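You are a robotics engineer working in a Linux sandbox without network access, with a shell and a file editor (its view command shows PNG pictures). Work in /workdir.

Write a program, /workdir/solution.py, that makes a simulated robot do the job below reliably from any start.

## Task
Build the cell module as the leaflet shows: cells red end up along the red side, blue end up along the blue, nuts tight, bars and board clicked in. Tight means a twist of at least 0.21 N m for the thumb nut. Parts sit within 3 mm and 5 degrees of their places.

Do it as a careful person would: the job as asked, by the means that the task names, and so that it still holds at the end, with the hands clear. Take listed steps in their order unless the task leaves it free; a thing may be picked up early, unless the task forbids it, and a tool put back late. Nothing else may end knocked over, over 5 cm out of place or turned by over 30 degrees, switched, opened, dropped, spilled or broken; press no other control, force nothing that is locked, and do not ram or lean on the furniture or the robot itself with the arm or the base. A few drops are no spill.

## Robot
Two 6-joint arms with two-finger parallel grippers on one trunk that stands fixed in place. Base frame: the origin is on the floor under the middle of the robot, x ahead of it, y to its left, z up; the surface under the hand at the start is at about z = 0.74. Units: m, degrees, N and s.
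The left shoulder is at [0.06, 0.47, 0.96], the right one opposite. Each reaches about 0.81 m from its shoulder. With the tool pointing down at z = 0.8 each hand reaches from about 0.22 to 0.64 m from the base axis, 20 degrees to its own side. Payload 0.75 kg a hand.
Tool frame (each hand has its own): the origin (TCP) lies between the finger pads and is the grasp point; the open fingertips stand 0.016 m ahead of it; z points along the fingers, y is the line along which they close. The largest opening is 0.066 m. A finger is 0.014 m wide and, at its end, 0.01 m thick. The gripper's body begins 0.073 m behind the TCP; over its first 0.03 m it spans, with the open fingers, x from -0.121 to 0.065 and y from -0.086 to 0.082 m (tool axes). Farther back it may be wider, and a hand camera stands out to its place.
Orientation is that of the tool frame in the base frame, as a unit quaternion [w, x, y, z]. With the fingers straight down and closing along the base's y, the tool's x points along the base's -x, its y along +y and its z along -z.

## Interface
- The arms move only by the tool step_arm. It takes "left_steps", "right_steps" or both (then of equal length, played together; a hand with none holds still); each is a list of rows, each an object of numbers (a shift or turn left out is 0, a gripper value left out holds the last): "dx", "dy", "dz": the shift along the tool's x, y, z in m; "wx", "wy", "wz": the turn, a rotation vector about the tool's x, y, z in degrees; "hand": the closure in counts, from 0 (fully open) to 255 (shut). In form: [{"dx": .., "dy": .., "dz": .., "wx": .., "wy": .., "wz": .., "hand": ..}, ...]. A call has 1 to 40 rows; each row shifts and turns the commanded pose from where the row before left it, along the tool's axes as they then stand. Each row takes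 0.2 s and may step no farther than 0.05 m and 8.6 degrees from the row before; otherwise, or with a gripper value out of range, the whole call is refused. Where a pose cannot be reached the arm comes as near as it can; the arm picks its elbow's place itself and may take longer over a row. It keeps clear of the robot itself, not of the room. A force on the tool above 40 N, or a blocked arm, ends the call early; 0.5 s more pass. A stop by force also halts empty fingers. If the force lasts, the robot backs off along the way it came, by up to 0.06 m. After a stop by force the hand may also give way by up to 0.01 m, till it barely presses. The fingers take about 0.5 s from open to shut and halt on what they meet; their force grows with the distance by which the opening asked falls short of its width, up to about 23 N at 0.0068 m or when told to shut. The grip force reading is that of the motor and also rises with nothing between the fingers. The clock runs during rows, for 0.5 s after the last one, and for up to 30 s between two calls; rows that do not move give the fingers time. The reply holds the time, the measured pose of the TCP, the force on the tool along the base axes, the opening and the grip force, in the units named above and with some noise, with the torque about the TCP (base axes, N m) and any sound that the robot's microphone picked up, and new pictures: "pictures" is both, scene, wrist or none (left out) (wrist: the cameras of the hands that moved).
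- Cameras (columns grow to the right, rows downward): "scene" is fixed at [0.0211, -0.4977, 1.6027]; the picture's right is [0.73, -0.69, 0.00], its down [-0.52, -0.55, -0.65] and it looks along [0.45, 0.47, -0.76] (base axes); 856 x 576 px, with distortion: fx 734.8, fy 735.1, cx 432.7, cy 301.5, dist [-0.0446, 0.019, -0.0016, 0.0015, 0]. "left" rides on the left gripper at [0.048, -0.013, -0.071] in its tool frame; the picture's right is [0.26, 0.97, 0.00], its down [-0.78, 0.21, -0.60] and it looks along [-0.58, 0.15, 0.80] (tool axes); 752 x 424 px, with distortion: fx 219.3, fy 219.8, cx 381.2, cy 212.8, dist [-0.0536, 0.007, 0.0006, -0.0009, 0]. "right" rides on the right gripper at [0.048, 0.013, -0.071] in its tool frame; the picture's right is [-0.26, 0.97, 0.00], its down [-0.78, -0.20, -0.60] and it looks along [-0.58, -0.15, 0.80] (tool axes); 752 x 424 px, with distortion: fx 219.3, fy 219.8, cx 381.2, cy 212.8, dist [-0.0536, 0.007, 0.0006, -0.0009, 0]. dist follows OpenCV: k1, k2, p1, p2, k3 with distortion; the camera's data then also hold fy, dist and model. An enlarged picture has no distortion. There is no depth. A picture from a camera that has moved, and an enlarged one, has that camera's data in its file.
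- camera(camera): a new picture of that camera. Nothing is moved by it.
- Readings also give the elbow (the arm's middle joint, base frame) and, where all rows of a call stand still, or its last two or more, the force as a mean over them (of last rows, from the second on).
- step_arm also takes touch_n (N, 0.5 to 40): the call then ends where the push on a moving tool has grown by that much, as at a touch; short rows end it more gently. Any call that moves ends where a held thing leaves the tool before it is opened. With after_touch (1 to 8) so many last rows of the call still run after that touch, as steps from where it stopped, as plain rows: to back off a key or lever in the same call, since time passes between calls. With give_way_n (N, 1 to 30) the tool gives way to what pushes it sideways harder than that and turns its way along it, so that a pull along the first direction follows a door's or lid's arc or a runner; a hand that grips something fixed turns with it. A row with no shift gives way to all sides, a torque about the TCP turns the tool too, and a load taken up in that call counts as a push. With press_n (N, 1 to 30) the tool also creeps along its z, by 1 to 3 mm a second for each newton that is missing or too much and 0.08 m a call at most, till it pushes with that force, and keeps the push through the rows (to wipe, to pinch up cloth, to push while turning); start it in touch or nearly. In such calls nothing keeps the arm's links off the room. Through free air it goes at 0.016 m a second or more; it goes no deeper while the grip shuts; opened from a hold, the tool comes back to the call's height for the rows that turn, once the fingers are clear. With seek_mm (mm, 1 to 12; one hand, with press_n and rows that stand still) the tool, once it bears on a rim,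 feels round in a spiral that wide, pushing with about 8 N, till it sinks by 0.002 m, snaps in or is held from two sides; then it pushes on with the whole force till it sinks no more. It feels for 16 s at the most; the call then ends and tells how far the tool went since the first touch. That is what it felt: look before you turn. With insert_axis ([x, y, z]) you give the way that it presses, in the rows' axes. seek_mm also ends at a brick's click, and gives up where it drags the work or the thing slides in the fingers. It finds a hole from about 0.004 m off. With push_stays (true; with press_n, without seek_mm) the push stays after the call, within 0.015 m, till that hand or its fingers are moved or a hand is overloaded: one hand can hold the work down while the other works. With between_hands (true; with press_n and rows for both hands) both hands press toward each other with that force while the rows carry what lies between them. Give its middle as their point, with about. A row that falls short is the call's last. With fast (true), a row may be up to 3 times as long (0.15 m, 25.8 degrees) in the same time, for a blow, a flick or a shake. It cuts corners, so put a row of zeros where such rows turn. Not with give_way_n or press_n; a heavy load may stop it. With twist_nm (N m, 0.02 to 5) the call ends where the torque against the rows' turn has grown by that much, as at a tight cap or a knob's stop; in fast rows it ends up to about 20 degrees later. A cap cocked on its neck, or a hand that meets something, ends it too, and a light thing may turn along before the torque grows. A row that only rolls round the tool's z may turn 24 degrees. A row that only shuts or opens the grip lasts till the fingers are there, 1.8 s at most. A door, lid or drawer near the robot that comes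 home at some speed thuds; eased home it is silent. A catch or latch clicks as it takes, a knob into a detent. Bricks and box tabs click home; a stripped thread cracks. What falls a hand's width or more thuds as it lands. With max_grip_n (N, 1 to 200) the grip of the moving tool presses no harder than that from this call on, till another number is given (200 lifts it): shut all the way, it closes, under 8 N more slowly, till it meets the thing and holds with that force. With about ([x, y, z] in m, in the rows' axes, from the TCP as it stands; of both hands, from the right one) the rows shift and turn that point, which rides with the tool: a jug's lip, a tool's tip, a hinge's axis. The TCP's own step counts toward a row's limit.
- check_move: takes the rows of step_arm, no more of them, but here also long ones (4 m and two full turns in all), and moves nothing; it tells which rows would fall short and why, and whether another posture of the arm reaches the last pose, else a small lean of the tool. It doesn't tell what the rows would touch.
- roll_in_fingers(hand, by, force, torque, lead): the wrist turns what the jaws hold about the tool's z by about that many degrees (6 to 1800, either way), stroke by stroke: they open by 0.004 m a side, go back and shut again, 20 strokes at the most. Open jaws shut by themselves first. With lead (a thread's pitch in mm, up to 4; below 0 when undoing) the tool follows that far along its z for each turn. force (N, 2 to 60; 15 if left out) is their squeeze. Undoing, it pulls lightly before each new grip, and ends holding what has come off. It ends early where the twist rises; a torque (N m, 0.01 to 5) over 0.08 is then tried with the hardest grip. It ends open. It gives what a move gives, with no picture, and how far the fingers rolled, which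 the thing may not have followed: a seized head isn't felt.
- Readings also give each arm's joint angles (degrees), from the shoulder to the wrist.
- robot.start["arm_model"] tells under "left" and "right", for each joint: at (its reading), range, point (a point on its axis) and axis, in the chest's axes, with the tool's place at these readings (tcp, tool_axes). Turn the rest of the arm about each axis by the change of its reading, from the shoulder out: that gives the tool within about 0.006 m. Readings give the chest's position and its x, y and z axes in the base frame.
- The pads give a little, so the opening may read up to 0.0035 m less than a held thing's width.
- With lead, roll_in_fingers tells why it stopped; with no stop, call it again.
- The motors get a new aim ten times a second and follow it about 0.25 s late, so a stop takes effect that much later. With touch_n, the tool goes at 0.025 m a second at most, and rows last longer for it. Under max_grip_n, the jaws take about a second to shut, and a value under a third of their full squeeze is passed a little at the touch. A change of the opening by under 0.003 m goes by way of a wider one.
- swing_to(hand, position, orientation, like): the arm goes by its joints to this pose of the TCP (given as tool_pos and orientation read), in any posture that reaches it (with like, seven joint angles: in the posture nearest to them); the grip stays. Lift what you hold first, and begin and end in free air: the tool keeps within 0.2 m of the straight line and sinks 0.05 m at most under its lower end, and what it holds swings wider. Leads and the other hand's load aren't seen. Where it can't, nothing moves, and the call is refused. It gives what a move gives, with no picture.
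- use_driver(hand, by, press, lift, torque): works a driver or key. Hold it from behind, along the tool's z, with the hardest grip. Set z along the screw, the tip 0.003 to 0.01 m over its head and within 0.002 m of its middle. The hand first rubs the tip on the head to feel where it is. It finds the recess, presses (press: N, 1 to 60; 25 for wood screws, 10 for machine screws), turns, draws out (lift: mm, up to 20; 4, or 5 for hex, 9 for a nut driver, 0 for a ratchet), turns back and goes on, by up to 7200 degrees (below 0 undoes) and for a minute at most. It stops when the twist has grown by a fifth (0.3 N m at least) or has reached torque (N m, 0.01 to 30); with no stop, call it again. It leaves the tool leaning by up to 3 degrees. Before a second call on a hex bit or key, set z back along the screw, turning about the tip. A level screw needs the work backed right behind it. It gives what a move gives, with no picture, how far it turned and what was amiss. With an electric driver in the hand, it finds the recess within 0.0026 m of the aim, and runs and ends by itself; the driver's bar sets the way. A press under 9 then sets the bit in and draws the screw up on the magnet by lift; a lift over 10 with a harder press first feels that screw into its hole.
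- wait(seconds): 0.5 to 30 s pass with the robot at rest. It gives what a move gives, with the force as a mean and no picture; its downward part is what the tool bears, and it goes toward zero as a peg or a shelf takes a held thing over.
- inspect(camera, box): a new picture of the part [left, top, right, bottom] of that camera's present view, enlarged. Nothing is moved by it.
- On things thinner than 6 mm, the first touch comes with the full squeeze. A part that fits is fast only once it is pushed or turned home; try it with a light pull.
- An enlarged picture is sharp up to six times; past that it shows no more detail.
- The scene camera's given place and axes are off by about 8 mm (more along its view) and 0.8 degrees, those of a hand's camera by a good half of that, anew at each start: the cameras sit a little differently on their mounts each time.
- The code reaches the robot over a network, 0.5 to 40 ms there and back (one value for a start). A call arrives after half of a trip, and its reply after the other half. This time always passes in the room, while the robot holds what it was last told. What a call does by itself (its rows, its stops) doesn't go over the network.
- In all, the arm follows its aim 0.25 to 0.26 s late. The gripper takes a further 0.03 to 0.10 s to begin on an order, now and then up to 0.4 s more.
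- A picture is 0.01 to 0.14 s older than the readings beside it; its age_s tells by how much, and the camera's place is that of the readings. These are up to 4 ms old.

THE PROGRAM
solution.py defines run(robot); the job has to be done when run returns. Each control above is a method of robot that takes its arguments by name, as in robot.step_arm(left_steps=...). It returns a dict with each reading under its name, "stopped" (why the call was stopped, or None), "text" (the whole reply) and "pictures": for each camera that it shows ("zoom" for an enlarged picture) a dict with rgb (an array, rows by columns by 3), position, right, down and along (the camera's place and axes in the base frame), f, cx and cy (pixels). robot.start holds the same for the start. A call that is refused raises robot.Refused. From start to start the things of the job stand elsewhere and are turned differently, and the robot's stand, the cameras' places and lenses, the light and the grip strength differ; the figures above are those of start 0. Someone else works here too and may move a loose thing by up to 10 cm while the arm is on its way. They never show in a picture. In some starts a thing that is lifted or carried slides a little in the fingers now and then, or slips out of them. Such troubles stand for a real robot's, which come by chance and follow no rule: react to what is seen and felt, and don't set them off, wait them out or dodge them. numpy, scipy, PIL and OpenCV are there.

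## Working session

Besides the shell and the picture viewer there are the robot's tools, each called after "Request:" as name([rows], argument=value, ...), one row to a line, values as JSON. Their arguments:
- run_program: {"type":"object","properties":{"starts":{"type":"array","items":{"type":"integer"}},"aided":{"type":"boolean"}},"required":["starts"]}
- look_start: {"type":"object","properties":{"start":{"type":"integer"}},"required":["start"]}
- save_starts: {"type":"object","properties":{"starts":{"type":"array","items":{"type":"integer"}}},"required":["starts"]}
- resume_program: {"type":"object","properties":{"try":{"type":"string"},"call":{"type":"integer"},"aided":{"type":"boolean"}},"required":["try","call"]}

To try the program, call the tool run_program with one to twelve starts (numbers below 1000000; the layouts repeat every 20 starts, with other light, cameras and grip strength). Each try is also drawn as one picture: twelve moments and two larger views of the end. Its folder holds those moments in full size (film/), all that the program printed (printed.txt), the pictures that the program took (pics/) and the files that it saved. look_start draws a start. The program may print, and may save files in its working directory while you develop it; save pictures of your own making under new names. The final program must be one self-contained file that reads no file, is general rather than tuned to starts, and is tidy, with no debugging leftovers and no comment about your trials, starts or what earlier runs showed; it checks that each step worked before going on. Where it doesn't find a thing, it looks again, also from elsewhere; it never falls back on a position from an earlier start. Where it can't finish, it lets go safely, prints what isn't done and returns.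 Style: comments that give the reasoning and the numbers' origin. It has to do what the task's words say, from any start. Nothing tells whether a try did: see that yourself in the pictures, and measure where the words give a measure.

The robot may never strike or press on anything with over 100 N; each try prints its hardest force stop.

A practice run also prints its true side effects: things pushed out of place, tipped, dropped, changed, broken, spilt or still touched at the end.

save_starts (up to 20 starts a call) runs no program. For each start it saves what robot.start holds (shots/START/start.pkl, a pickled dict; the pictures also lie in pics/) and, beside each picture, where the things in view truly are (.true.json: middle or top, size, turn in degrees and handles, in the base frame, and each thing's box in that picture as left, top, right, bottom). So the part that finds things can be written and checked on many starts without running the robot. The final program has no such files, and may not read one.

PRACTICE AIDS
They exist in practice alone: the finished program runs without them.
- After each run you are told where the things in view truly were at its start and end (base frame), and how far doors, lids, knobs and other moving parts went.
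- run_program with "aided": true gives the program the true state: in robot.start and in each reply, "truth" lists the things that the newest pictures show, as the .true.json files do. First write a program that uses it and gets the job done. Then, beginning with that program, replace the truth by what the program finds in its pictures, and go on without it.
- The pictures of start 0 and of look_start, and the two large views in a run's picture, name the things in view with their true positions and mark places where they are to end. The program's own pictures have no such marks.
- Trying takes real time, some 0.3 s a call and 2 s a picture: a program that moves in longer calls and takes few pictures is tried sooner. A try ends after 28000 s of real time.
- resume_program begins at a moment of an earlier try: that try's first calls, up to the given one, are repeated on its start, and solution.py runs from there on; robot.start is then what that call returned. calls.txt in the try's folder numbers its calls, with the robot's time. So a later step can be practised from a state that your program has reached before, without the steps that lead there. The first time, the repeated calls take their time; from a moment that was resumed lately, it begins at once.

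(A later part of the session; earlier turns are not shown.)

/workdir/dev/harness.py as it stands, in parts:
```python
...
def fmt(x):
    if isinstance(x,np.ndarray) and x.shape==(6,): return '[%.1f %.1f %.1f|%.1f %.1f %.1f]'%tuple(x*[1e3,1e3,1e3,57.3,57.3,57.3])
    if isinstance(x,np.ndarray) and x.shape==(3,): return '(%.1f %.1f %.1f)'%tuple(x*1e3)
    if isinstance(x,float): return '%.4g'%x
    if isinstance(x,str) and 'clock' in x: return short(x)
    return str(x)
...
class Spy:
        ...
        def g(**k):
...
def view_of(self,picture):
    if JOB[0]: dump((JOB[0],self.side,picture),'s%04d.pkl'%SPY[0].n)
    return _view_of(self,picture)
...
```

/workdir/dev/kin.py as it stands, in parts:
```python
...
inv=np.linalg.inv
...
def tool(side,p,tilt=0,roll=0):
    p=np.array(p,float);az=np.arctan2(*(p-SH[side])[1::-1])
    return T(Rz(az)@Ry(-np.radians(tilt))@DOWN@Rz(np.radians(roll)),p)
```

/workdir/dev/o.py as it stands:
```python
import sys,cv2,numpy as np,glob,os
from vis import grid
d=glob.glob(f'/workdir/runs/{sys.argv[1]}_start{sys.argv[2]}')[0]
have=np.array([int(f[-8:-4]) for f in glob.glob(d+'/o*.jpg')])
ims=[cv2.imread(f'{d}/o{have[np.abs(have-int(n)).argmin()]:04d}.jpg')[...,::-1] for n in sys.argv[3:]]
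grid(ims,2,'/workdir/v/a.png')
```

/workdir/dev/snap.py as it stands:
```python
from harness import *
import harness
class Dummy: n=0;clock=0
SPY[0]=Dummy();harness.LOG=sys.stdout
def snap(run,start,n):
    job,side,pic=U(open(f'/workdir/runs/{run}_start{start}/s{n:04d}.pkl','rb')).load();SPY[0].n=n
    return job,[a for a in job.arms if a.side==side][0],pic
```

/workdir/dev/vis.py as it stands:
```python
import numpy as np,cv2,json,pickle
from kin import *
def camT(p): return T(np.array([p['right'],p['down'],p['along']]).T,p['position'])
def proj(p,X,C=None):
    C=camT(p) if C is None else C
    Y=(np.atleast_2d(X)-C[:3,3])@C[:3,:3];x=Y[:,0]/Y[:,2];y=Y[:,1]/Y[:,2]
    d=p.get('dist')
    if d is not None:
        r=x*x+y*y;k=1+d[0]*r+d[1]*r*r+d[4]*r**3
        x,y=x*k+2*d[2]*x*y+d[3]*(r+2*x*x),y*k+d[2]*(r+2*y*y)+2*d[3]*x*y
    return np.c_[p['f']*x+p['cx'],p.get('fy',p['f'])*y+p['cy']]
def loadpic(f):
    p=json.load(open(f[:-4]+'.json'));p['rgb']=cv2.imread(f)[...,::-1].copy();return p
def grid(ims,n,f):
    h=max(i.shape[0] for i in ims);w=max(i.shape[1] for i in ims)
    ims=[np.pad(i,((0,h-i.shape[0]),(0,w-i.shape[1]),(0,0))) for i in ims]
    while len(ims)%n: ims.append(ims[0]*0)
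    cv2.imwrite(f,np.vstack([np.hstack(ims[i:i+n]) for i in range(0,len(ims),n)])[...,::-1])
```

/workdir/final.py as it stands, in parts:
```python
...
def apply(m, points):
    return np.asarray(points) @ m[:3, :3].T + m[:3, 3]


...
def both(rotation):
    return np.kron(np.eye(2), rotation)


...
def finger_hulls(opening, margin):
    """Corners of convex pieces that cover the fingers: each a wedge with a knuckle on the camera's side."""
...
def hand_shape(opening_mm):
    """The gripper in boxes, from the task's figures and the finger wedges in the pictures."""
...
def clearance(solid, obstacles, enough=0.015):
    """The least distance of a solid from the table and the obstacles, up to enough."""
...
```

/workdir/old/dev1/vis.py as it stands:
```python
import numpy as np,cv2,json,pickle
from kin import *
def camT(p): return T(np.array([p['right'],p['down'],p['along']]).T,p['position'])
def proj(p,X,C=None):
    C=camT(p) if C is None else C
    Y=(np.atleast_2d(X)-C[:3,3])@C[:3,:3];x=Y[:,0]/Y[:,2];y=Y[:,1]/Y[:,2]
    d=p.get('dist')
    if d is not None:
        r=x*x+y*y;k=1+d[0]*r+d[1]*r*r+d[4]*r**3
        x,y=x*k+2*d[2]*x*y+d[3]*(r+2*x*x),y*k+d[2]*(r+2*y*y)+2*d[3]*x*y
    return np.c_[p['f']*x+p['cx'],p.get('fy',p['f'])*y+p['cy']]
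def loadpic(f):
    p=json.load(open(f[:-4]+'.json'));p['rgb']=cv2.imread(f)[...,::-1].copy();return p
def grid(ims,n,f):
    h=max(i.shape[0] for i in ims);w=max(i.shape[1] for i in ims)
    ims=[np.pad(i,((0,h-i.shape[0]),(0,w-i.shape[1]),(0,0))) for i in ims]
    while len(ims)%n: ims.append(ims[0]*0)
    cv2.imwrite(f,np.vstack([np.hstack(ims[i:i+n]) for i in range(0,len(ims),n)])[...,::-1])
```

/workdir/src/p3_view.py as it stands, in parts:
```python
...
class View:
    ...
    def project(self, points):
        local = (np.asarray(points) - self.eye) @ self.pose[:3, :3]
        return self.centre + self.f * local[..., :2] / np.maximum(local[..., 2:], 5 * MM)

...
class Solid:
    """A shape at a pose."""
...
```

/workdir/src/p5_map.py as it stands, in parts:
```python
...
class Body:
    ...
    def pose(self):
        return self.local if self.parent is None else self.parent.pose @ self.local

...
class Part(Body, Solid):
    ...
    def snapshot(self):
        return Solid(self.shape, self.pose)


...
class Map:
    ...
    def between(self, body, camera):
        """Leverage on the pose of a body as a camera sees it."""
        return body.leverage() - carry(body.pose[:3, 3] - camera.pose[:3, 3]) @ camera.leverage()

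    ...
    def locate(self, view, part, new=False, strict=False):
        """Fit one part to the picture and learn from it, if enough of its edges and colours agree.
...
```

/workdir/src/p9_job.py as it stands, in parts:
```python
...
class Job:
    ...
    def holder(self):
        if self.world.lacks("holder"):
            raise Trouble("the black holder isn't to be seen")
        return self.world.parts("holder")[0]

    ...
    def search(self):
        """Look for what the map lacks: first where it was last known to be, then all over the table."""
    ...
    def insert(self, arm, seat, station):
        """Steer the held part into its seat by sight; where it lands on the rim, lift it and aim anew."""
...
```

```bash
cd /workdir; python dev/o.py 022 23 200 206 208 219; grep -A32 "#199 " runs/022_start23/spy.txt | cut -c1-150; sed -n '/fetch cell/,/^185 t/p' runs/022_start23/log.txt | grep -E "took|sunk|seen|left|deliver" | cut -c1-120
```

```text
  #199 t=337 step_arm r 5  [0.3386, -0.1687, 0.8851] F [0.6, 0.8, 3.7] w 0.0201 
  #201 t=340 step_arm r 5  [0.3454, -0.1565, 0.8753] F [-0.9, -1.5, 0.3] w 0.0202 stops so far: 1, the hardest at 40 N / stopped in row 5 (right hand)
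  #202 t=340 step_arm r 1  [0.3453, -0.1566, 0.8754] F [-1.6, -0.7, 0.4] w 0.0202 stops so far: 1, the hardest at 40 N
  #203 t=342 step_arm r 5  [0.3471, -0.1535, 0.9641] F [0.7, 2.0, -7.5] w 0.0202 stops so far: 1, the hardest at 40 N
  #204 t=343 step_arm r 2  [0.3367, -0.1725, 0.9548] F [9.2, 9.3, -2.7] w 0.0202 stops so far: 1, the hardest at 40 N
  #205 t=345 step_arm r 5  [0.3345, -0.1722, 0.8857] F [1.7, 1.8, 4.6] w 0.0202 stops so far: 1, the hardest at 40 N
  #207 t=347 step_arm r 5  [0.336, -0.1742, 0.8364] F [1.3, 1.6, 4.2] w 0.0202 stops so far: 1, the hardest at 40 N
  #209 t=349 step_arm r 3  [0.3376, -0.1752, 0.8241] F [0.8, 2.0, 4.3] w 0.0202 stops so far: 1, the hardest at 40 N
  #210 t=349 step_arm r 1  [0.3364, -0.1766, 0.8208] F [0.9, 1.7, 4.4] w 0.0202 stops so far: 1, the hardest at 40 N
      goal 17.4 [0.0 -0.1 17.1|0.0 -0.0 -0.2]
  #211 t=350 step_arm r 1  [0.3368, -0.1771, 0.8169] F [0.9, 1.4, 4.8] w 0.0202 stops so far: 1, the hardest at 40 N
      goal 14.4 [0.1 0.4 13.2|-0.0 -0.1 -0.1]
  #212 t=351 step_arm r 1  [0.3375, -0.1774, 0.8148] F [2.1, -0.5, 5.4] w 0.0202 stops so far: 1, the hardest at 40 N
      goal 11.4 [-0.5 1.3 11.0|0.2 0.1 -0.0]
  #213 t=352 step_arm r 1  [0.3364, -0.1777, 0.8118] F [1.6, -0.3, 4.8] w 0.0202 stops so far: 1, the hardest at 40 N
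      goal 8.4 [0.5 0.5 8.1|0.0 0.1 -0.1]
  #214 t=352 step_arm r 1  [0.3374, -0.1773, 0.8099] F [-5.2, -4.5, 4.9] w 0.0202 stops so far: 1, the hardest at 40 N
      goal 5.4 [-0.7 0.7 6.2|0.1 0.3 0.3]
  #215 t=353 step_arm r 1  [0.3377, -0.1771, 0.808] F [-7.5, -10.3, 9.0] w 0.0202 stops so far: 1, the hardest at 40 N
      goal 2.4 [-0.9 0.8 4.2|0.0 0.2 -0.7]
  #216 t=354 step_arm r 1  [0.338, -0.1772, 0.8078] F [-11.4, -13.8, 17.6] w 0.0202 stops so far: 1, the hardest at 40 N
      goal -0.6 [-1.3 0.8 4.0|-0.1 0.3 -0.6]
  #217 t=355 step_arm r 2  [0.3375, -0.1774, 0.8078] F [0.0, 0.3, 6.8] w 0.0202 stops so far: 1, the hardest at 40 N
  #218 t=356 step_arm r 1  [0.3374, -0.1768, 0.8082] F [0.8, 1.6, -1.2] w 0.0202 stops so far: 1, the hardest at 40 N
  #220 t=359 step_arm r 11  [0.3385, -0.1746, 0.8429] F [0.3, 0.8, -10.1] w 0.0202 stops so far: 1, the hardest at 40 N
  #221 t=360 step_arm r 4  [0.3359, -0.1769, 0.8319] F [0.9, 1.7, 3.9] w 0.0202 stops so far: 1, the hardest at 40 N
  #223 t=362 step_arm r 3  [0.336, -0.1782, 0.8224] F [1.8, 1.5, 4.3] w 0.0202 stops so far: 1, the hardest at 40 N
  #224 t=363 step_arm r 1  [0.3377, -0.1772, 0.8198] F [-5.9, -5.8, 3.2] w 0.0202 stops so far: 1, the hardest at 40 N
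      goal 16.0 [-0.5 0.9 16.4|-0.1 0.2 0.0]
  #225 t=364 step_arm r 1  [0.3377, -0.1754, 0.8173] F [-7.3, -8.1, 5.2] w 0.0202 stops so far: 1, the hardest at 40 N
      goal 13.0 [-1.6 -0.4 13.9|0.0 0.2 -0.1]
  #226 t=364 step_arm r 1  [0.3386, -0.1751, 0.8172] F [-1.6, -1.5, 11.6] w 0.0202 stops so far: 1, the hardest at 40 N
      goal 10.0 [-2.9 -0.1 13.8|0.1 0.6 0.0]
87 t=182 took cell [0.4 -2.7 -0.3|0.3 0.0 0.2] 0.02
89 t=184 deliver right 8 1.663 inf
105 t=204 sunk [-1.1 0.1 1.2|-0.2 0.1 -0.1] 0
107 t=204 seen [0.7 -0.0 1.3|0.3 -0.2 -0.0]
111 t=208 left [0.3 -0.3 0.4|0.4 -0.1 -0.0] verdict 3 0
120 t=224 took cell [-0.4 0.9 -3.0|-0.3 -0.5 -0.1] 0.0197
122 t=226 deliver right 16 2.811 inf
138 t=248 sunk [-2.1 0.4 0.5|-0.1 0.2 0.1] 0
140 t=248 seen [-0.2 -0.3 1.3|0.3 -1.0 0.2]
144 t=252 left [0.2 -0.2 0.5|-0.1 0.2 -0.0] verdict 3 0
153 t=270 took cell [-0.3 -1.9 -2.5|0.1 -0.0 0.1] 0.0199
155 t=272 deliver right 16 2.953 inf
165 t=289 sunk [-1.2 -0.5 21.6|0.1 0.3 0.4] 0
167 t=290 seen [-1.9 -2.0 22.2|-0.1 0.3 0.5]
179 t=302 sunk [0.2 0.9 0.8|0.1 0.1 0.3] 0
181 t=302 seen [0.0 -0.6 1.6|-0.3 0.6 0.3]
185 t=306 left [0.2 -0.4 0.6|0.1 0.0 -0.0] verdict 3 0
194 t=324 took cell [-3.7 0.7 -4.9|-0.1 -0.6 0.0] 0.0201
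196 t=326 deliver right 16 3.129 inf
203 t=342 deliver right 16 3.126 inf
217 t=355 sunk [-0.7 1.1 4.0|0.4 0.3 0.8] 0
219 t=356 seen [-0.6 -0.5 5.0|0.4 0.4 0.5]
233 t=372 deliver right 16 3.141 inf
246 t=384 sunk [-0.5 1.2 5.0|0.5 0.3 0.7] 0
248 t=385 seen [-0.3 -0.4 5.2|0.1 0.4 0.5]
260 t=398 sunk [-1.8 0.7 4.7|0.6 0.7 0.7] 0
262 t=398 seen [-0.4 -0.5 5.0|1.0 -0.4 0.9]
273 t=410 sunk [-0.4 1.1 4.6|0.6 0.3 0.9] 0
275 t=411 seen [-0.3 -0.7 5.4|0.6 0.4 1.3]
288 t=426 deliver right 16 3.162 inf
302 t=440 sunk [-1.2 0.2 4.9|0.5 0.2 -0.0] 0
304 t=440 seen [-0.6 -0.5 5.2|0.6 -0.2 -0.1]
315 t=452 sunk [-0.2 1.3 4.9|0.2 0.1 0.2] 0
317 t=453 seen [0.1 -0.3 5.2|-0.0 0.4 -0.1]
329 t=466 sunk [-0.4 0.4 4.6|0.0 0.4 0.6] 0
331 t=467 seen [-0.2 -0.4 5.0|0.0 0.7 0.9]
344 t=482 deliver right 16 3.167 inf
353 t=491 sunk [0.2 -0.1 24.4|0.4 0.2 0.7] 0
355 t=492 seen [-0.1 -2.0 24.7|0.5 0.4 1.0]
366 t=503 sunk [-0.8 0.8 4.5|0.5 0.3 0.6] 0
368 t=504 seen [-0.6 -0.8 5.0|-0.0 0.6 0.6]
379 t=516 sunk [-0.2 1.3 4.3|0.9 0.5 1.2] 0
381 t=516 seen [0.0 -0.0 4.7|0.8 0.7 1.3]
392 t=529 sunk [-0.9 0.7 4.8|0.1 0.3 0.4] 0
394 t=530 seen [-0.8 -0.6 5.6|0.6 -0.4 0.6]
405 t=542 sunk [-0.1 1.4 4.6|0.6 0.3 0.4] 0
407 t=543 seen [0.2 -0.2 4.8|0.4 0.8 0.4]
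418 t=555 sunk [-1.1 1.1 4.8|0.9 0.5 1.0] 0
420 t=556 seen [-1.0 -0.6 5.3|0.5 1.4 1.8]
433 t=569 sunk [-0.9 1.1 4.4|0.7 0.2 0.8] 0
435 t=570 seen [-0.7 -0.9 5.0|0.3 0.5 1.1]
446 t=582 sunk [0.3 1.1 4.7|0.6 0.4 0.7] 0
448 t=583 seen [-0.4 -0.2 4.7|0.6 0.9 0.7]
```

View /workdir/v/a.png

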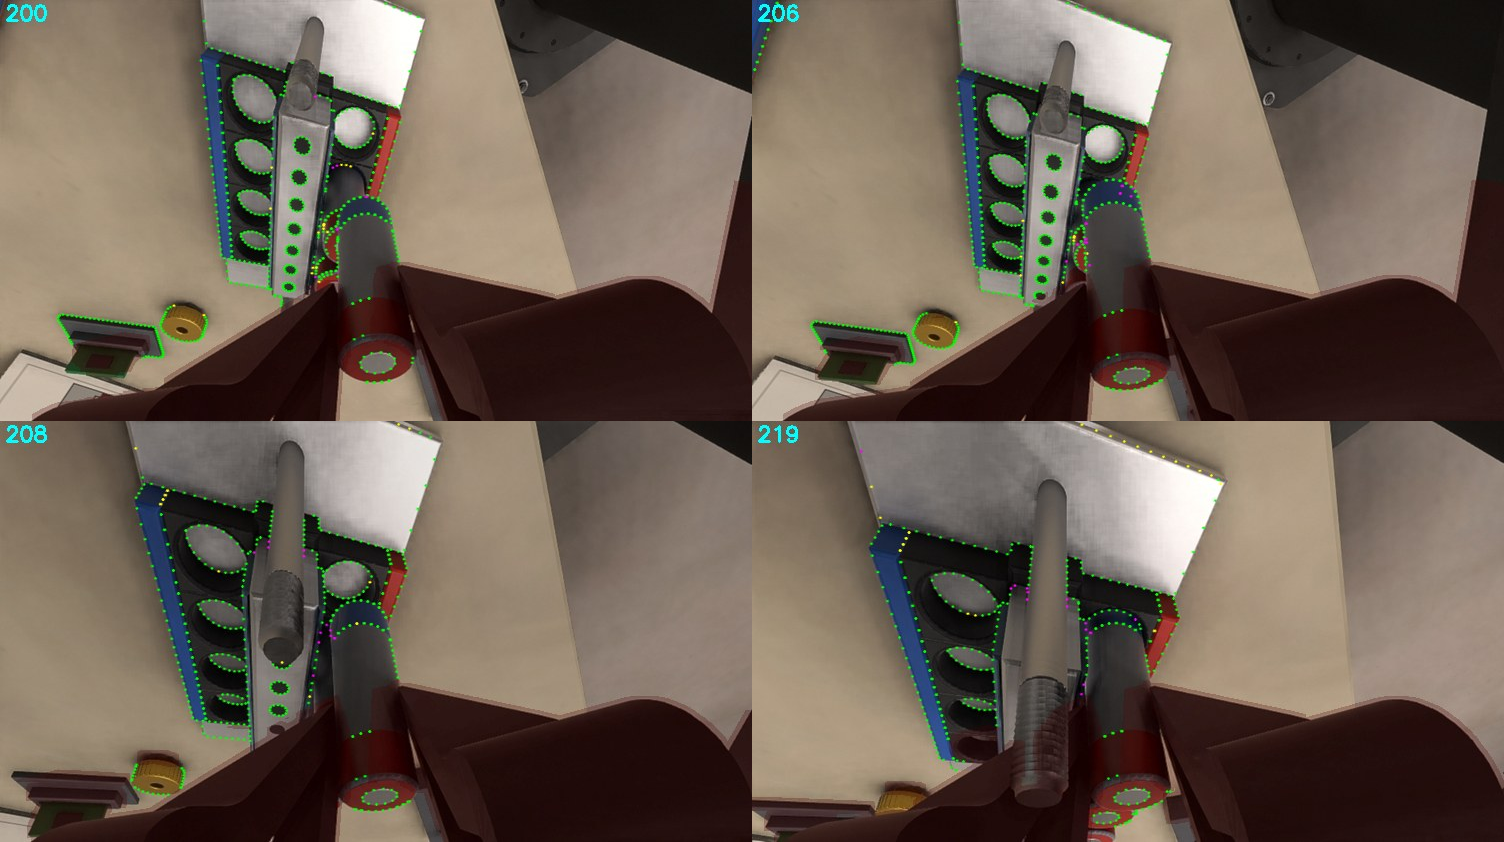

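```bash
cd /workdir; ls runs/022_start23/s0*.pkl | wc -l; ls runs/022_start23/s02*.pkl | head -20 | tr '\n' ' '; cd dev; cat > /tmp/q.py <<'EOF'
import sys;sys.path.insert(0,'/workdir/dev')
from snap import *
import glob
for f in sorted(glob.glob('/workdir/runs/022_start23/s0[234]*.pkl')):
    n=int(f[-8:-4]);job,arm,pic=snap('022',23,n)
    if not arm.held or arm.tool.pose[2,3]>.815: continue
    hand=Solid(hand_shape(21),arm.tool.pose)
    tip=apply(inv(arm.tool.pose)@job.holder.pose,[(s*.07,0,.096) for s in SIDES])
    print(n,clearance(hand,[job.holder.snapshot()])/MM,tip[np.argmin(norm(tip,axis=1))]/MM,gap(arm.held.local,inv(arm.grasp.local))[:3]/MM)
EOF
python /tmp/q.py | head -8; cd ..; grep -E "slack|done|TROUBLE|SLIDE|drawn" runs/022_start26/log.txt | cut -c1-110 | head -50
```

```text
88
runs/022_start23/s0200.pkl runs/022_start23/s0206.pkl runs/022_start23/s0208.pkl runs/022_start23/s0219.pkl runs/022_start23/s0222.pkl runs/022_start23/s0236.pkl runs/022_start23/s0238.pkl runs/022_start23/s0248.pkl runs/022_start23/s0251.pkl runs/022_start23/s0262.pkl runs/022_start23/s0265.pkl runs/022_start23/s0275.pkl runs/022_start23/s0278.pkl runs/022_start23/s0291.pkl runs/022_start23/s0293.pkl 219 1.8948034182199505 [ 22.0566  -4.7216 -42.0792] [  2.8431   0.2003 -11.2607]
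248 2.4731535222063306 [ 22.2238  -4.1434 -41.6518] [  2.8653  -0.1243 -11.6921]
262 1.9249673714403694 [ 22.8948  -4.6894 -42.6673] [  3.2093  -0.0207 -11.8332]
275 2.0707447287306358 [ 21.4375  -4.5415 -42.7763] [  5.1096   0.0694 -12.636 ]
304 1.2732083145261444 [ 21.7421  -5.3487 -43.6191] [  6.4121   0.0422 -13.3343]
317 2.2201290769180893 [ 20.3487  -4.3978 -43.2513] [  7.2878   0.0818 -13.6575]
331 2.10646693173965 [ 19.7262  -4.5083 -43.9823] [  7.5509   0.0833 -13.9001]
368 1.7714341298020655 [ 19.09    -4.8448 -44.5002] [  8.2256   0.0178 -14.1478]
531 t=902 slack 7.38 (440.6 -136.7 740.2) -92.61
541 t=917 slack 6.458 (440.1 -136.3 740.2) -92.65
551 t=932 slack 5.558 (440.0 -136.2 740.2) -92.64
561 t=949 slack 4.646 (439.7 -136.4 740.1) -92.08
571 t=968 slack 3.665 (436.3 -134.9 740.1) -93.97
581 t=986 slack 2.471 (429.9 -132.3 740.1) -97.78
591 t=1004 slack 1.475 (423.4 -130.5 740.1) -102.2
601 t=1021 slack 1.339 (414.1 -127.5 740.1) -109.7
611 t=1040 slack 0.1629 (408.5 -124.6 740.0) -115.8
648 t=1090 slack 7.93 (409.0 -124.9 740.1) -115.9
658 t=1106 slack 7.017 (409.0 -125.0 740.0) -115.9
668 t=1124 slack 6.195 (408.9 -124.9 740.0) -115.8
678 t=1142 slack 5.201 (409.0 -125.0 740.0) -115.8
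688 t=1159 slack 4.376 (409.0 -125.1 740.0) -115.8
698 t=1177 slack 3.441 (409.2 -125.1 739.9) -115.8
708 t=1194 slack 2.5 (409.2 -124.9 739.9) -115.7
718 t=1212 slack 1.495 (409.0 -124.9 739.9) -115.6
760 t=1255 slack 0.7092 (409.0 -124.9 739.9) -115.3
783 t=1277 done 0.56 (409.0 -125.0 739.9) -115.4
789 t=1289 slack -0.1761 (408.8 -124.7 739.9) -115.4
801 t=1304 done -0.37 (408.6 -124.3 739.9) -115.5
807 t=1316 slack 0.5161 (409.0 -124.5 739.9) -115.5
822 t=1331 done 0.5492 (409.5 -124.7 739.9) -115.6
```

```bash
cd /workdir; sed -n '/^531 t=902/,/^611 t/p' runs/022_start26/log.txt | grep -v -E "CHECK" | cut -c1-130; grep -A22 "#562 " runs/022_start26/spy.txt | cut -c1-190; python dev/o.py 022 26 551 581 601 611
```

```text
531 t=902 slack 7.38 (440.6 -136.7 740.2) -92.61
534 t=908 grip 0.0289 [0.0 0.3 -0.0|-0.1 -0.1 -0.0]
541 t=917 slack 6.458 (440.1 -136.3 740.2) -92.65
544 t=923 grip 0.0285 [-0.1 0.2 -0.2|-0.1 0.1 -0.3]
551 t=932 slack 5.558 (440.0 -136.2 740.2) -92.64
554 t=938 grip 0.0284 [0.4 0.1 0.8|-0.0 -0.2 0.1]
561 t=949 slack 4.646 (439.7 -136.4 740.1) -92.08
564 t=956 grip 0.0283 [0.6 0.1 1.2|-0.0 0.1 0.1]
571 t=968 slack 3.665 (436.3 -134.9 740.1) -93.97
574 t=975 grip 0.028 [0.1 1.1 0.0|-0.1 0.1 0.1]
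   look#581 2 top=0.68/0.62/0.3 
581 t=986 slack 2.471 (429.9 -132.3 740.1) -97.78
584 t=993 grip 0.0284 [-2.1 1.2 -1.0|0.1 0.0 0.2]
   look#591 2 top=0.65/0.67/0.3 
591 t=1004 slack 1.475 (423.4 -130.5 740.1) -102.2
594 t=1011 grip 0.0285 [-0.9 2.9 -1.1|0.1 -0.1 0.3]
   look#601 2 top=0.60/0.51/0.3 top=0.60/0.51/0.3 
601 t=1021 slack 1.339 (414.1 -127.5 740.1) -109.7
604 t=1029 grip 0.0283 [-1.0 3.2 2.2|0.4 -0.2 0.2]
611 t=1040 slack 0.1629 (408.5 -124.6 740.0) -115.8
  #562 t=953 step_arm r 13  [0.4421, -0.0555, 0.8684] F [2.0, 2.5, -4.6] w 0.0424 
  #563 t=955 step_arm r 6  [0.445, -0.057, 0.8527] F [-0.9, -0.2, 4.1] w 0.0424 
  #564 t=956 step_arm r 1  [0.4452, -0.0572, 0.8524] F [-10.1, -10.0, 2.9] w 0.0283 
  #565 t=957 step_arm r 2  [0.4453, -0.0571, 0.8523] F [-3.1, -3.3, 6.2] w 0.0283 
  #566 t=965 step_arm r 19 {'twist_nm': 0.15} [0.4411, -0.0526, 0.8507] F [-0.3, 0.8, 4.4] w 0.0283 
  #567 t=965 step_arm r 1  [0.4411, -0.0525, 0.8508] F [-6.7, -7.5, -5.6] w 0.0283 
  #568 t=966 step_arm r 1  [0.44, -0.0529, 0.8508] F [-2.4, -2.7, -2.1] w 0.0424 
  #569 t=967 step_arm r 3  [0.4398, -0.0535, 0.8623] F [2.6, 2.3, -7.0] w 0.0424 
  #570 t=968 step_arm r 1  [0.4408, -0.0525, 0.8657] F [-0.6, -0.6, -6.0] w 0.0424 
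  #572 t=972 step_arm r 13  [0.4405, -0.0525, 0.8679] F [0.8, 1.5, -4.7] w 0.0424 
  #573 t=974 step_arm r 6  [0.4456, -0.0573, 0.8503] F [-1.5, -0.9, 4.4] w 0.0424 
  #574 t=975 step_arm r 1  [0.4447, -0.0562, 0.8502] F [-2.4, -2.4, 3.7] w 0.028 
  #575 t=976 step_arm r 2  [0.4447, -0.0563, 0.8501] F [1.5, 2.5, 8.2] w 0.028 
  #576 t=982 step_arm r 19 {'twist_nm': 0.15} [0.4387, -0.049, 0.8485] F [1.5, 4.0, 4.3] w 0.028 
  #577 t=983 step_arm r 1  [0.4381, -0.0495, 0.8489] F [-7.3, -8.5, -4.2] w 0.028 
  #578 t=984 step_arm r 1  [0.4387, -0.0487, 0.8489] F [6.2, 7.3, -0.4] w 0.0421 
  #579 t=985 step_arm r 3  [0.4378, -0.0494, 0.8608] F [2.4, 1.9, -6.7] w 0.0421 
  #580 t=986 step_arm r 1  [0.4389, -0.0479, 0.8651] F [10.0, 11.8, -2.9] w 0.0421 
  #582 t=990 step_arm r 13  [0.4389, -0.0481, 0.8671] F [1.8, 2.4, -3.2] w 0.0421 
  #583 t=991 step_arm r 6  [0.4442, -0.0575, 0.8502] F [-0.9, -0.7, 4.4] w 0.0421 
  #584 t=993 step_arm r 1  [0.4425, -0.0561, 0.848] F [-11.7, -11.3, 0.2] w 0.0284 
  #585 t=994 step_arm r 2  [0.4426, -0.0561, 0.8479] F [-9.4, -10.1, 4.2] w 0.0283 
  #586 t=1000 step_arm r 19 {'twist_nm': 0.15} [0.4385, -0.0488, 0.8463] F [-0.4, 2.7, 3.0] w 0.0283 
```

View /workdir/v/a.png

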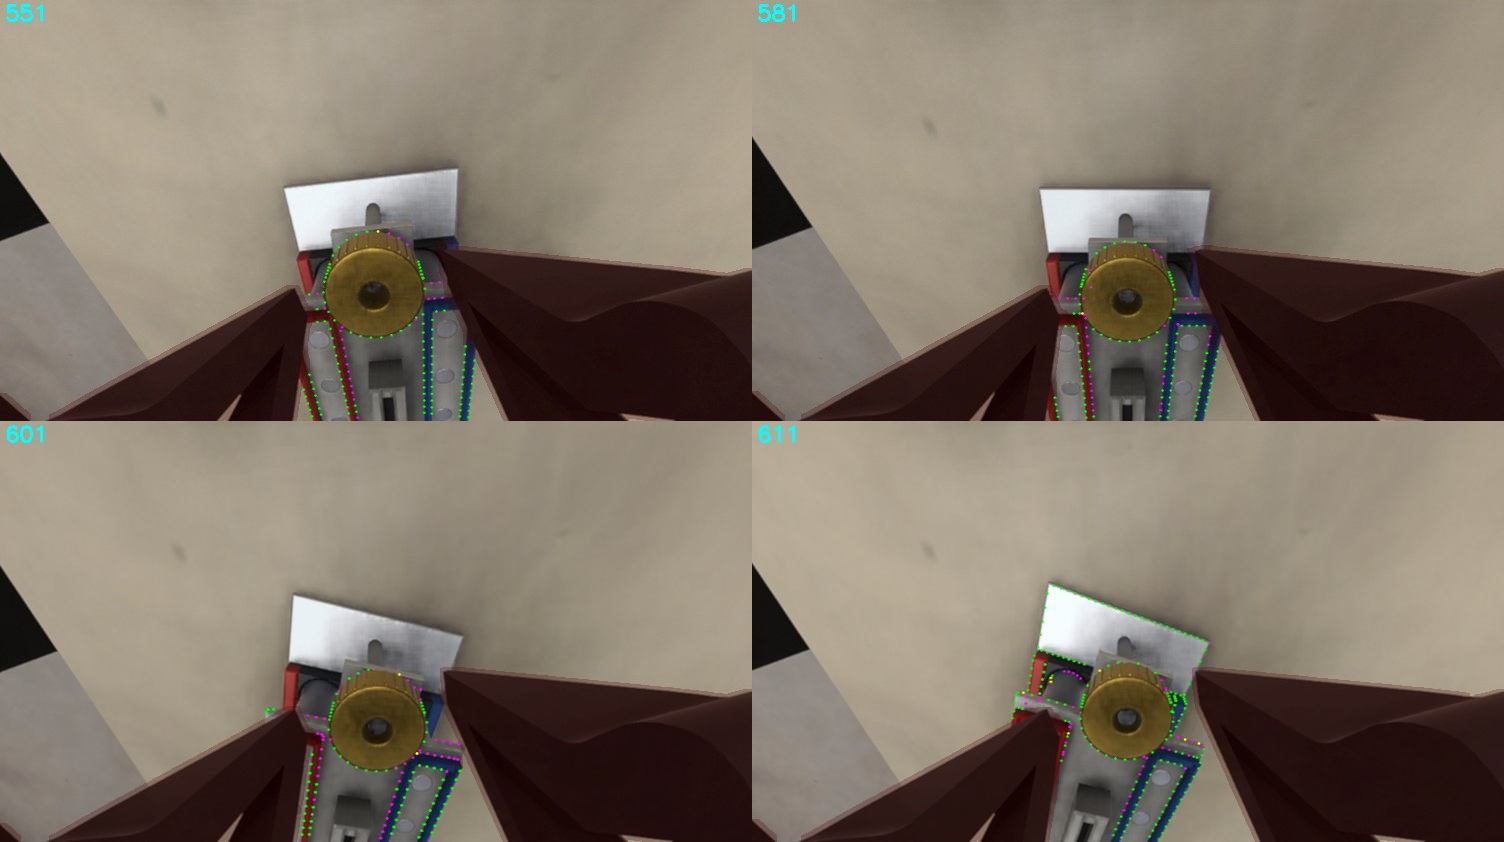

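```bash
cd /workdir; cat > /tmp/q.py <<'EOF'
import glob,re,numpy as np
for d in sorted(glob.glob('/workdir/runs/02[12]_start*')):
    L=[l for l in open(d+'/spy.txt') if l.startswith('  #')];out=[]
    P=lambda l:np.array(eval(re.search(r'(\[[-0-9., e]*\]) F',l).group(1)))*1e3
    for i,l in enumerate(L):
        if 'twist_nm' in l:
            e=P(l)-P(L[i-1]);out.append('%s%+.0f%+.0f'%(l.split()[3][0] if not out or len(out)==8 else '',e[0],e[1]))
    print(d[-9:],' '.join(out))
EOF
python /tmp/q.py
```

```text
1_start10 r-2+1 -1+1 -3+2 -1+0 -2+1 -1+1 -1+1 -1+1 r-3+2 -1+1 -2+2 -2+2 -1+1
1_start11 r-2+1 -0+0 -1+1 -2+1 -1+1 -2+1 -2+1 -0-1 r+1-1 +0-0 -1+1 +1-1 -1+1
1_start12 r+1-1 +2-1 +1-1 +1-1 +0-0 +2-1 +0-0 +0+0 r+1-1 +2-1 +0-0 +0-0 +1-1 +2-1
1_start13 l-0-0 -0+0 +1+1 +1+1 +1+1 +1+1 +1+1 -0+0 l+1+0 -0+0 +0+0 -0-0 +1+0
1_start15 l-1-0 +2+1 -0-0 -2-1 -0+0 +0+0 -1-1 -1+1 r+0+0 -2+1 -1+1 -2+1 -2+1
21_start2 r+0-0 +1-1 -1+1 -0+0 -1+1 -0+0 +1-1 +2-2 r+1-2 +1-2 +0+0 +1-1 +1-2
21_start4 l-0-0 +0+0 -1-1 -2-1 +0+0 +1+1 -0-0
21_start7 r-1+1 -2+2 -0+1 -0+0 -1+0 -2+1 -2+1 +1-1 r-1+0 -0+0 -1+0 -0+0 +0+0
21_start8 r-1+1 -1+1 -1+1 -1+1 -1+1 -2+2 -1+1 +1-1 r+0-0 +0-0 -0+0 +0-0 +0-0 +0-0
21_start9 r-3+1 -2+1 -3+2 -3+2 -3+2 -4+2 -2+2 -1+0 r-0+0 -1+1 -1+1 +0-0 -1+0 -2+1
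2_start21 l-1-1 -3-2 -1-1 -2-1 -1-1 -1-1 +0+0 -1-0 l-0-0 -1-1 -2-1 +1+1
2_start22 r-1+1 -0+1 -2+1 -1+1 -2+1 -1+1 -0+0 -0+0 r-1+0 -1+1 +0+0 -1+0
2_start23 
2_start24 
2_start25 r+0+0 +1+0 -0+0 -1+0 -0+0 -0+0 +1-1 -0+0 r-1+0 -1+1 -1+1 -1+1 -0+1
2_start26 r-2+1 -2+1 -2+2 -4+4 -6+7 -4+7 -7+7 -5+6 r-2+2 -2+1 -2+1 -1+1 -2+1 -2+2 -2+2
2_start28 r-0+0 -1+1 -0-0 -0+0 +1-0 -1+1 -0+0 -1+0 r-1+1 -0+0 -1+1 -1+0 -0+0
2_start34 r+2-1 +1-2 +1-0 +1-0 +1-1 -1+1 +1-1 +0-0 r+0-0 +0-0 -1+1 +0-1 -1+0
2_start36 l-2-1 -1-0 -2-1 +1+0 -1-1 -0-0 -0+0 -2+1 r-1+1 -1+1 -1+1 -1+1 -2+1 -1+1
2_start37 r+0-0 +1-0 +0+0 +1-1 -0+0 +1-1 -1+1 -1+1 r-1+1 -1+1 -0+0 -2+1 -2+0
2_start38 r+0-1 +1-1 +0-0 +1-1 +0-0 -0+1 -0+0 +0-0 r+1-0 -0+0 +1-1 +1-0 +2-1
2_start39 r-0-0 +1-1 +0-0 -1+0 -0+0 -0+0 -0+0 -0+0 r+1-0 -0+0 -2+1 -2+1 -1+0 -2+1
```

```bash
cd /workdir/dev; cat > /tmp/q.py <<'EOF'
import sys;sys.path.insert(0,'/workdir/dev')
from snap import *
import glob
os.chdir('/tmp')
for d in sorted(glob.glob('/workdir/runs/022_start*')):
  start=d.split('start')[1];k=0;last=-9
  for f in sorted(glob.glob(d+'/s0[1234]*.pkl')):
    n=int(f[-8:-4]);job,arm,pic=snap('022',start,n)
    if not arm.other.offering or n-last<4: continue
    last=n;part=arm.other.held;v=arm.view_of(pic);w=job.world
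    rows=w.between(part,v.camera);D=rows@w.doubt@rows.T;before=inv(v.camera.pose)@part.pose;R=v.pose[:3,:3]
    r=w.locate(v,part);after=inv(v.camera.pose)@part.pose
    print(start,n,arm.side[0],r,'sd',np.sqrt(np.linalg.eigvalsh(D[:3,:3])).round(4)*1e3,'moved',fmt(both(R)@gap(after,before)),'qg',(arm.other.chain.q/DEG).round().astype(int),'qt',(arm.chain.q/DEG).round().astype(int),harness.R);harness.R.clear()
    k+=1
    if k>1: break
EOF
python /tmp/q.py 2>&1 | cut -c1-220
```

```text
21 220 r 3 sd [1.3 1.7 2.6] moved [1.3 -4.6 1.3|-0.9 0.2 0.1] qg [ -35   11  127 -116   65  -39] qt [ 42  11 114 104  49  57] ['cell=0.92/0.86/0.7']
21 267 r 3 sd [1.1 1.2 1.4] moved [0.6 -3.0 -0.1|-0.0 0.1 0.1] qg [ -35   11  127 -116   65  -40] qt [ 41  13 119 117  55  44] ['cell=0.90/0.88/0.7']
22 305 r 2 sd [1.6 1.7 3.4] moved [0.0 0.0 0.0|0.0 0.0 0.0] qg [ -34   12  127 -118   69  -36] qt [ 41  10 123 115  53  42] ['cell=0.07/0.41/0.8']
22 319 r 1 sd [1.7 2.  4.3] moved [0.0 0.0 0.0|0.0 0.0 0.0] qg [ -34   11  126 -119   70  -36] qt [ 41   7 123 111  50  46] ['cell=0.00/0.27/0.7']
24 210 r 0 sd [1.4 2.2 3.3] moved [0.0 0.0 0.0|0.0 0.0 0.0] qg [ -29   17  115 -122   80  -42] qt [ 36  14 108 114  54  52] ['cell=0.06/0.03/0.4']
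24 224 r 0 sd [1.4 2.2 3.2] moved [0.0 0.0 0.0|0.0 0.0 0.0] qg [ -29   16  115 -123   80  -41] qt [ 37  14 105 111  54  55] []
25 288 r 3 sd [1.2 1.5 1.8] moved [1.6 -3.9 0.0|-0.2 -0.0 -0.0] qg [ -43   16  118 -122   59  -38] qt [ 32  10 129 117  67  36] ['cell=0.77/0.93/0.6']
25 334 r 3 sd [1.1 1.1 1.2] moved [0.4 -3.1 0.1|-0.2 -0.0 0.0] qg [ -43   16  118 -123   59  -38] qt [ 31  10 128 116  67  37] ['cell=0.74/0.91/0.6']
26 283 r 3 sd [1.3 1.8 2.3] moved [0.7 -3.6 -0.9|0.2 -0.1 0.2] qg [ -43   16  118 -119   62  -38] qt [ 35  11 127 116  66  40] ['cell=0.81/0.93/0.6']
26 328 r 3 sd [1.2 1.2 1.3] moved [-0.1 -2.7 -0.2|-0.0 -0.1 0.0] qg [ -43   16  119 -120   62  -38] qt [ 35  12 127 115  67  40] ['cell=0.81/0.94/0.6']
28 288 r 3 sd [1.1 1.3 1.6] moved [0.9 -3.8 0.6|-0.0 -0.0 0.0] qg [ -43   15  120 -124   60  -36] qt [ 33  13 126 117  72  38] ['cell=0.75/0.82/0.6']
28 344 r 3 sd [1.1 1.1 1.2] moved [0.3 -2.8 -0.1|-0.1 -0.0 0.1] qg [ -43   16  120 -124   60  -36] qt [ 33  13 126 118  72  38] ['cell=0.81/0.82/0.6']
34 230 r 3 sd [1.2 1.7 1.9] moved [1.1 -3.6 -1.3|-0.4 0.0 0.1] qg [ -36   24  107 -117   63  -41] qt [ 27  20 118 116  70  37] ['cell=0.82/0.90/0.6']
34 275 r 3 sd [1.1 1.2 1.2] moved [-0.5 -2.9 -2.2|-0.6 0.0 0.0] qg [ -36   23  107 -116   63  -41] qt [ 27  19 118 116  69  38] ['cell=0.82/0.94/0.6']
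36 232 r 3 sd [1.3 1.7 2.1] moved [-2.6 -4.8 -4.5|-0.8 0.1 -0.0] qg [ -43   17  118 -123   59  -40] qt [ 36  15 129 116  72  33] ['cell=0.79/0.88/0.6']
36 277 r 3 sd [1.1 1.2 1.3] moved [-0.9 -3.1 -0.6|-0.2 -0.0 0.0] qg [ -35   11  126 -117   66  -39] qt [ 44  17 120 121  63  35] ['cell=0.74/0.89/0.6']
37 206 r 3 sd [1.5 2.1 2.6] moved [2.1 -3.7 -0.8|-0.1 -0.3 0.3] qg [ -43   15  119 -120   61  -36] qt [ 34  12 127 116  68  38] ['cell=0.82/0.90/0.6']
37 251 r 3 sd [1.2 1.2 1.3] moved [0.0 -3.0 -1.1|-0.1 -0.1 0.1] qg [ -43   16  119 -120   61  -36] qt [ 34  13 127 117  69  37] ['cell=0.77/0.91/0.6']
38 311 r 3 sd [1.3 1.7 2.1] moved [-0.5 -3.9 0.6|-0.5 -0.1 -0.1] qg [ -36   23  107 -118   62  -40] qt [ 28  18 119 114  68  42] ['cell=0.83/0.94/0.6']
38 356 r 3 sd [1.1 1.2 1.3] moved [-0.3 -3.5 -0.7|-0.3 -0.1 0.0] qg [ -36   22  108 -118   61  -40] qt [ 28  19 117 113  69  44] ['cell=0.79/0.92/0.6']
39 292 r 3 sd [1.2 1.4 2. ] moved [-0.7 -4.8 -1.5|0.2 0.0 0.2] qg [ -42   16  119 -121   60  -36] qt [ 35  14 130 123  71  32] ['cell=0.79/0.91/0.6']
39 338 r 3 sd [1.1 1.1 1.2] moved [-0.5 -3.7 -0.6|-0.2 0.0 0.2] qg [ -43   17  118 -122   61  -37] qt [ 35  12 131 122  68  34] ['cell=0.83/0.94/0.6']
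```

```bash
cd /workdir/dev; cat > /tmp/q.py <<'EOF'
import sys;sys.path.insert(0,'/workdir/dev')
from snap import *
from vis import grid
ims=[]
for start,n in ((24,210),(25,288),(24,208),(25,286)):
    job,arm,pic=snap('022',start,n);v=arm.view_of(pic);im=v.rgb.copy();g=arm.other if arm.other.held else arm
    for p in v.project(apply(g.held.pose,g.held.shape.points)): cv2.circle(im,tuple(map(int,p)),1,(0,255,0),-1)
    if g is not arm:
        for h in finger_hulls(g.opening,0): cv2.polylines(im,[cv2.convexHull(np.int32(v.project(apply(g.tool.pose,h))))],True,(255,255,0))
    print(start,n,g.tool.pose[:3,3],arm.tool.pose[:3,3],fmt(gap(g.held.local,inv(g.grasp.local))),[(a.chain.errors[:6]/DEG).round(1) for a in job.arms],[(a.chain.errors[6:9]/MM).round(1) for a in job.arms],[(a.chain.errors[11:]).round(3) for a in job.arms])
    ims.append(im)
grid(ims,2,'/workdir/v/a.png')
EOF
python /tmp/q.py 2>&1 | cut -c1-420
```

```text
24 210 [0.378  0.0889 1.0769] [ 0.3782 -0.0403  1.0795] [0.2 0.4 -2.3|-0.5 -0.8 -0.0] [array([-1.4, -0.1,  0.1,  0.6, -1.3,  0.6]), array([-0.3, -2. , -2.8, -0.9,  3.1,  2.5])] [array([ 5.5, -0.1, -0.6]), array([ -5.5,   0.1, -21.5])] [array([ 0.003, -0.001,  0.005,  0.011]), array([-0.013,  0.006, -0.147,  0.09 ])]
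25 288 [0.3189 0.0298 1.0239] [ 0.3185 -0.0985  1.0178] [-0.6 0.3 -2.5|-0.4 -0.9 -0.0] [array([ 0.3,  0.5, -0.3, -0.5,  2.3,  1.2]), array([ 0.5, -0.4,  0.1, -1.4,  1.6,  0.6])] [array([-1.4,  2.6,  0.4]), array([-1.9,  3.4, -1.1])] [array([-0.003, -0.005,  0.043, -0.01 ]), array([-0.003,  0.012,  0.043,  0.045])]
24 208 [0.3769 0.0881 1.078 ] [0.3769 0.0881 1.078 ] [0.3 0.6 -1.9|-0.5 -0.5 -0.0] [array([-1.4, -0.1,  0.1,  0.6, -1.3,  0.7]), array([-0.3, -2. , -2.8, -0.9,  3.1,  2.5])] [array([ 5.5, -0.1, -0.6]), array([ -5.5,   0.1, -21.5])] [array([ 0.003, -0.001,  0.005,  0.012]), array([-0.013,  0.006, -0.147,  0.09 ])]
25 286 [0.3188 0.028  1.0245] [0.3188 0.028  1.0245] [-0.9 0.3 -1.0|-0.3 -0.4 -0.0] [array([ 0.3,  0.5, -0.2, -0.5,  2.4,  1.2]), array([ 0.5, -0.4,  0.1, -1.4,  1.6,  0.6])] [array([-1.3,  2.6,  0.3]), array([-1.9,  3.4, -1.1])] [array([-0.003, -0.004,  0.044, -0.01 ]), array([-0.003,  0.012,  0.043,  0.045])]
```

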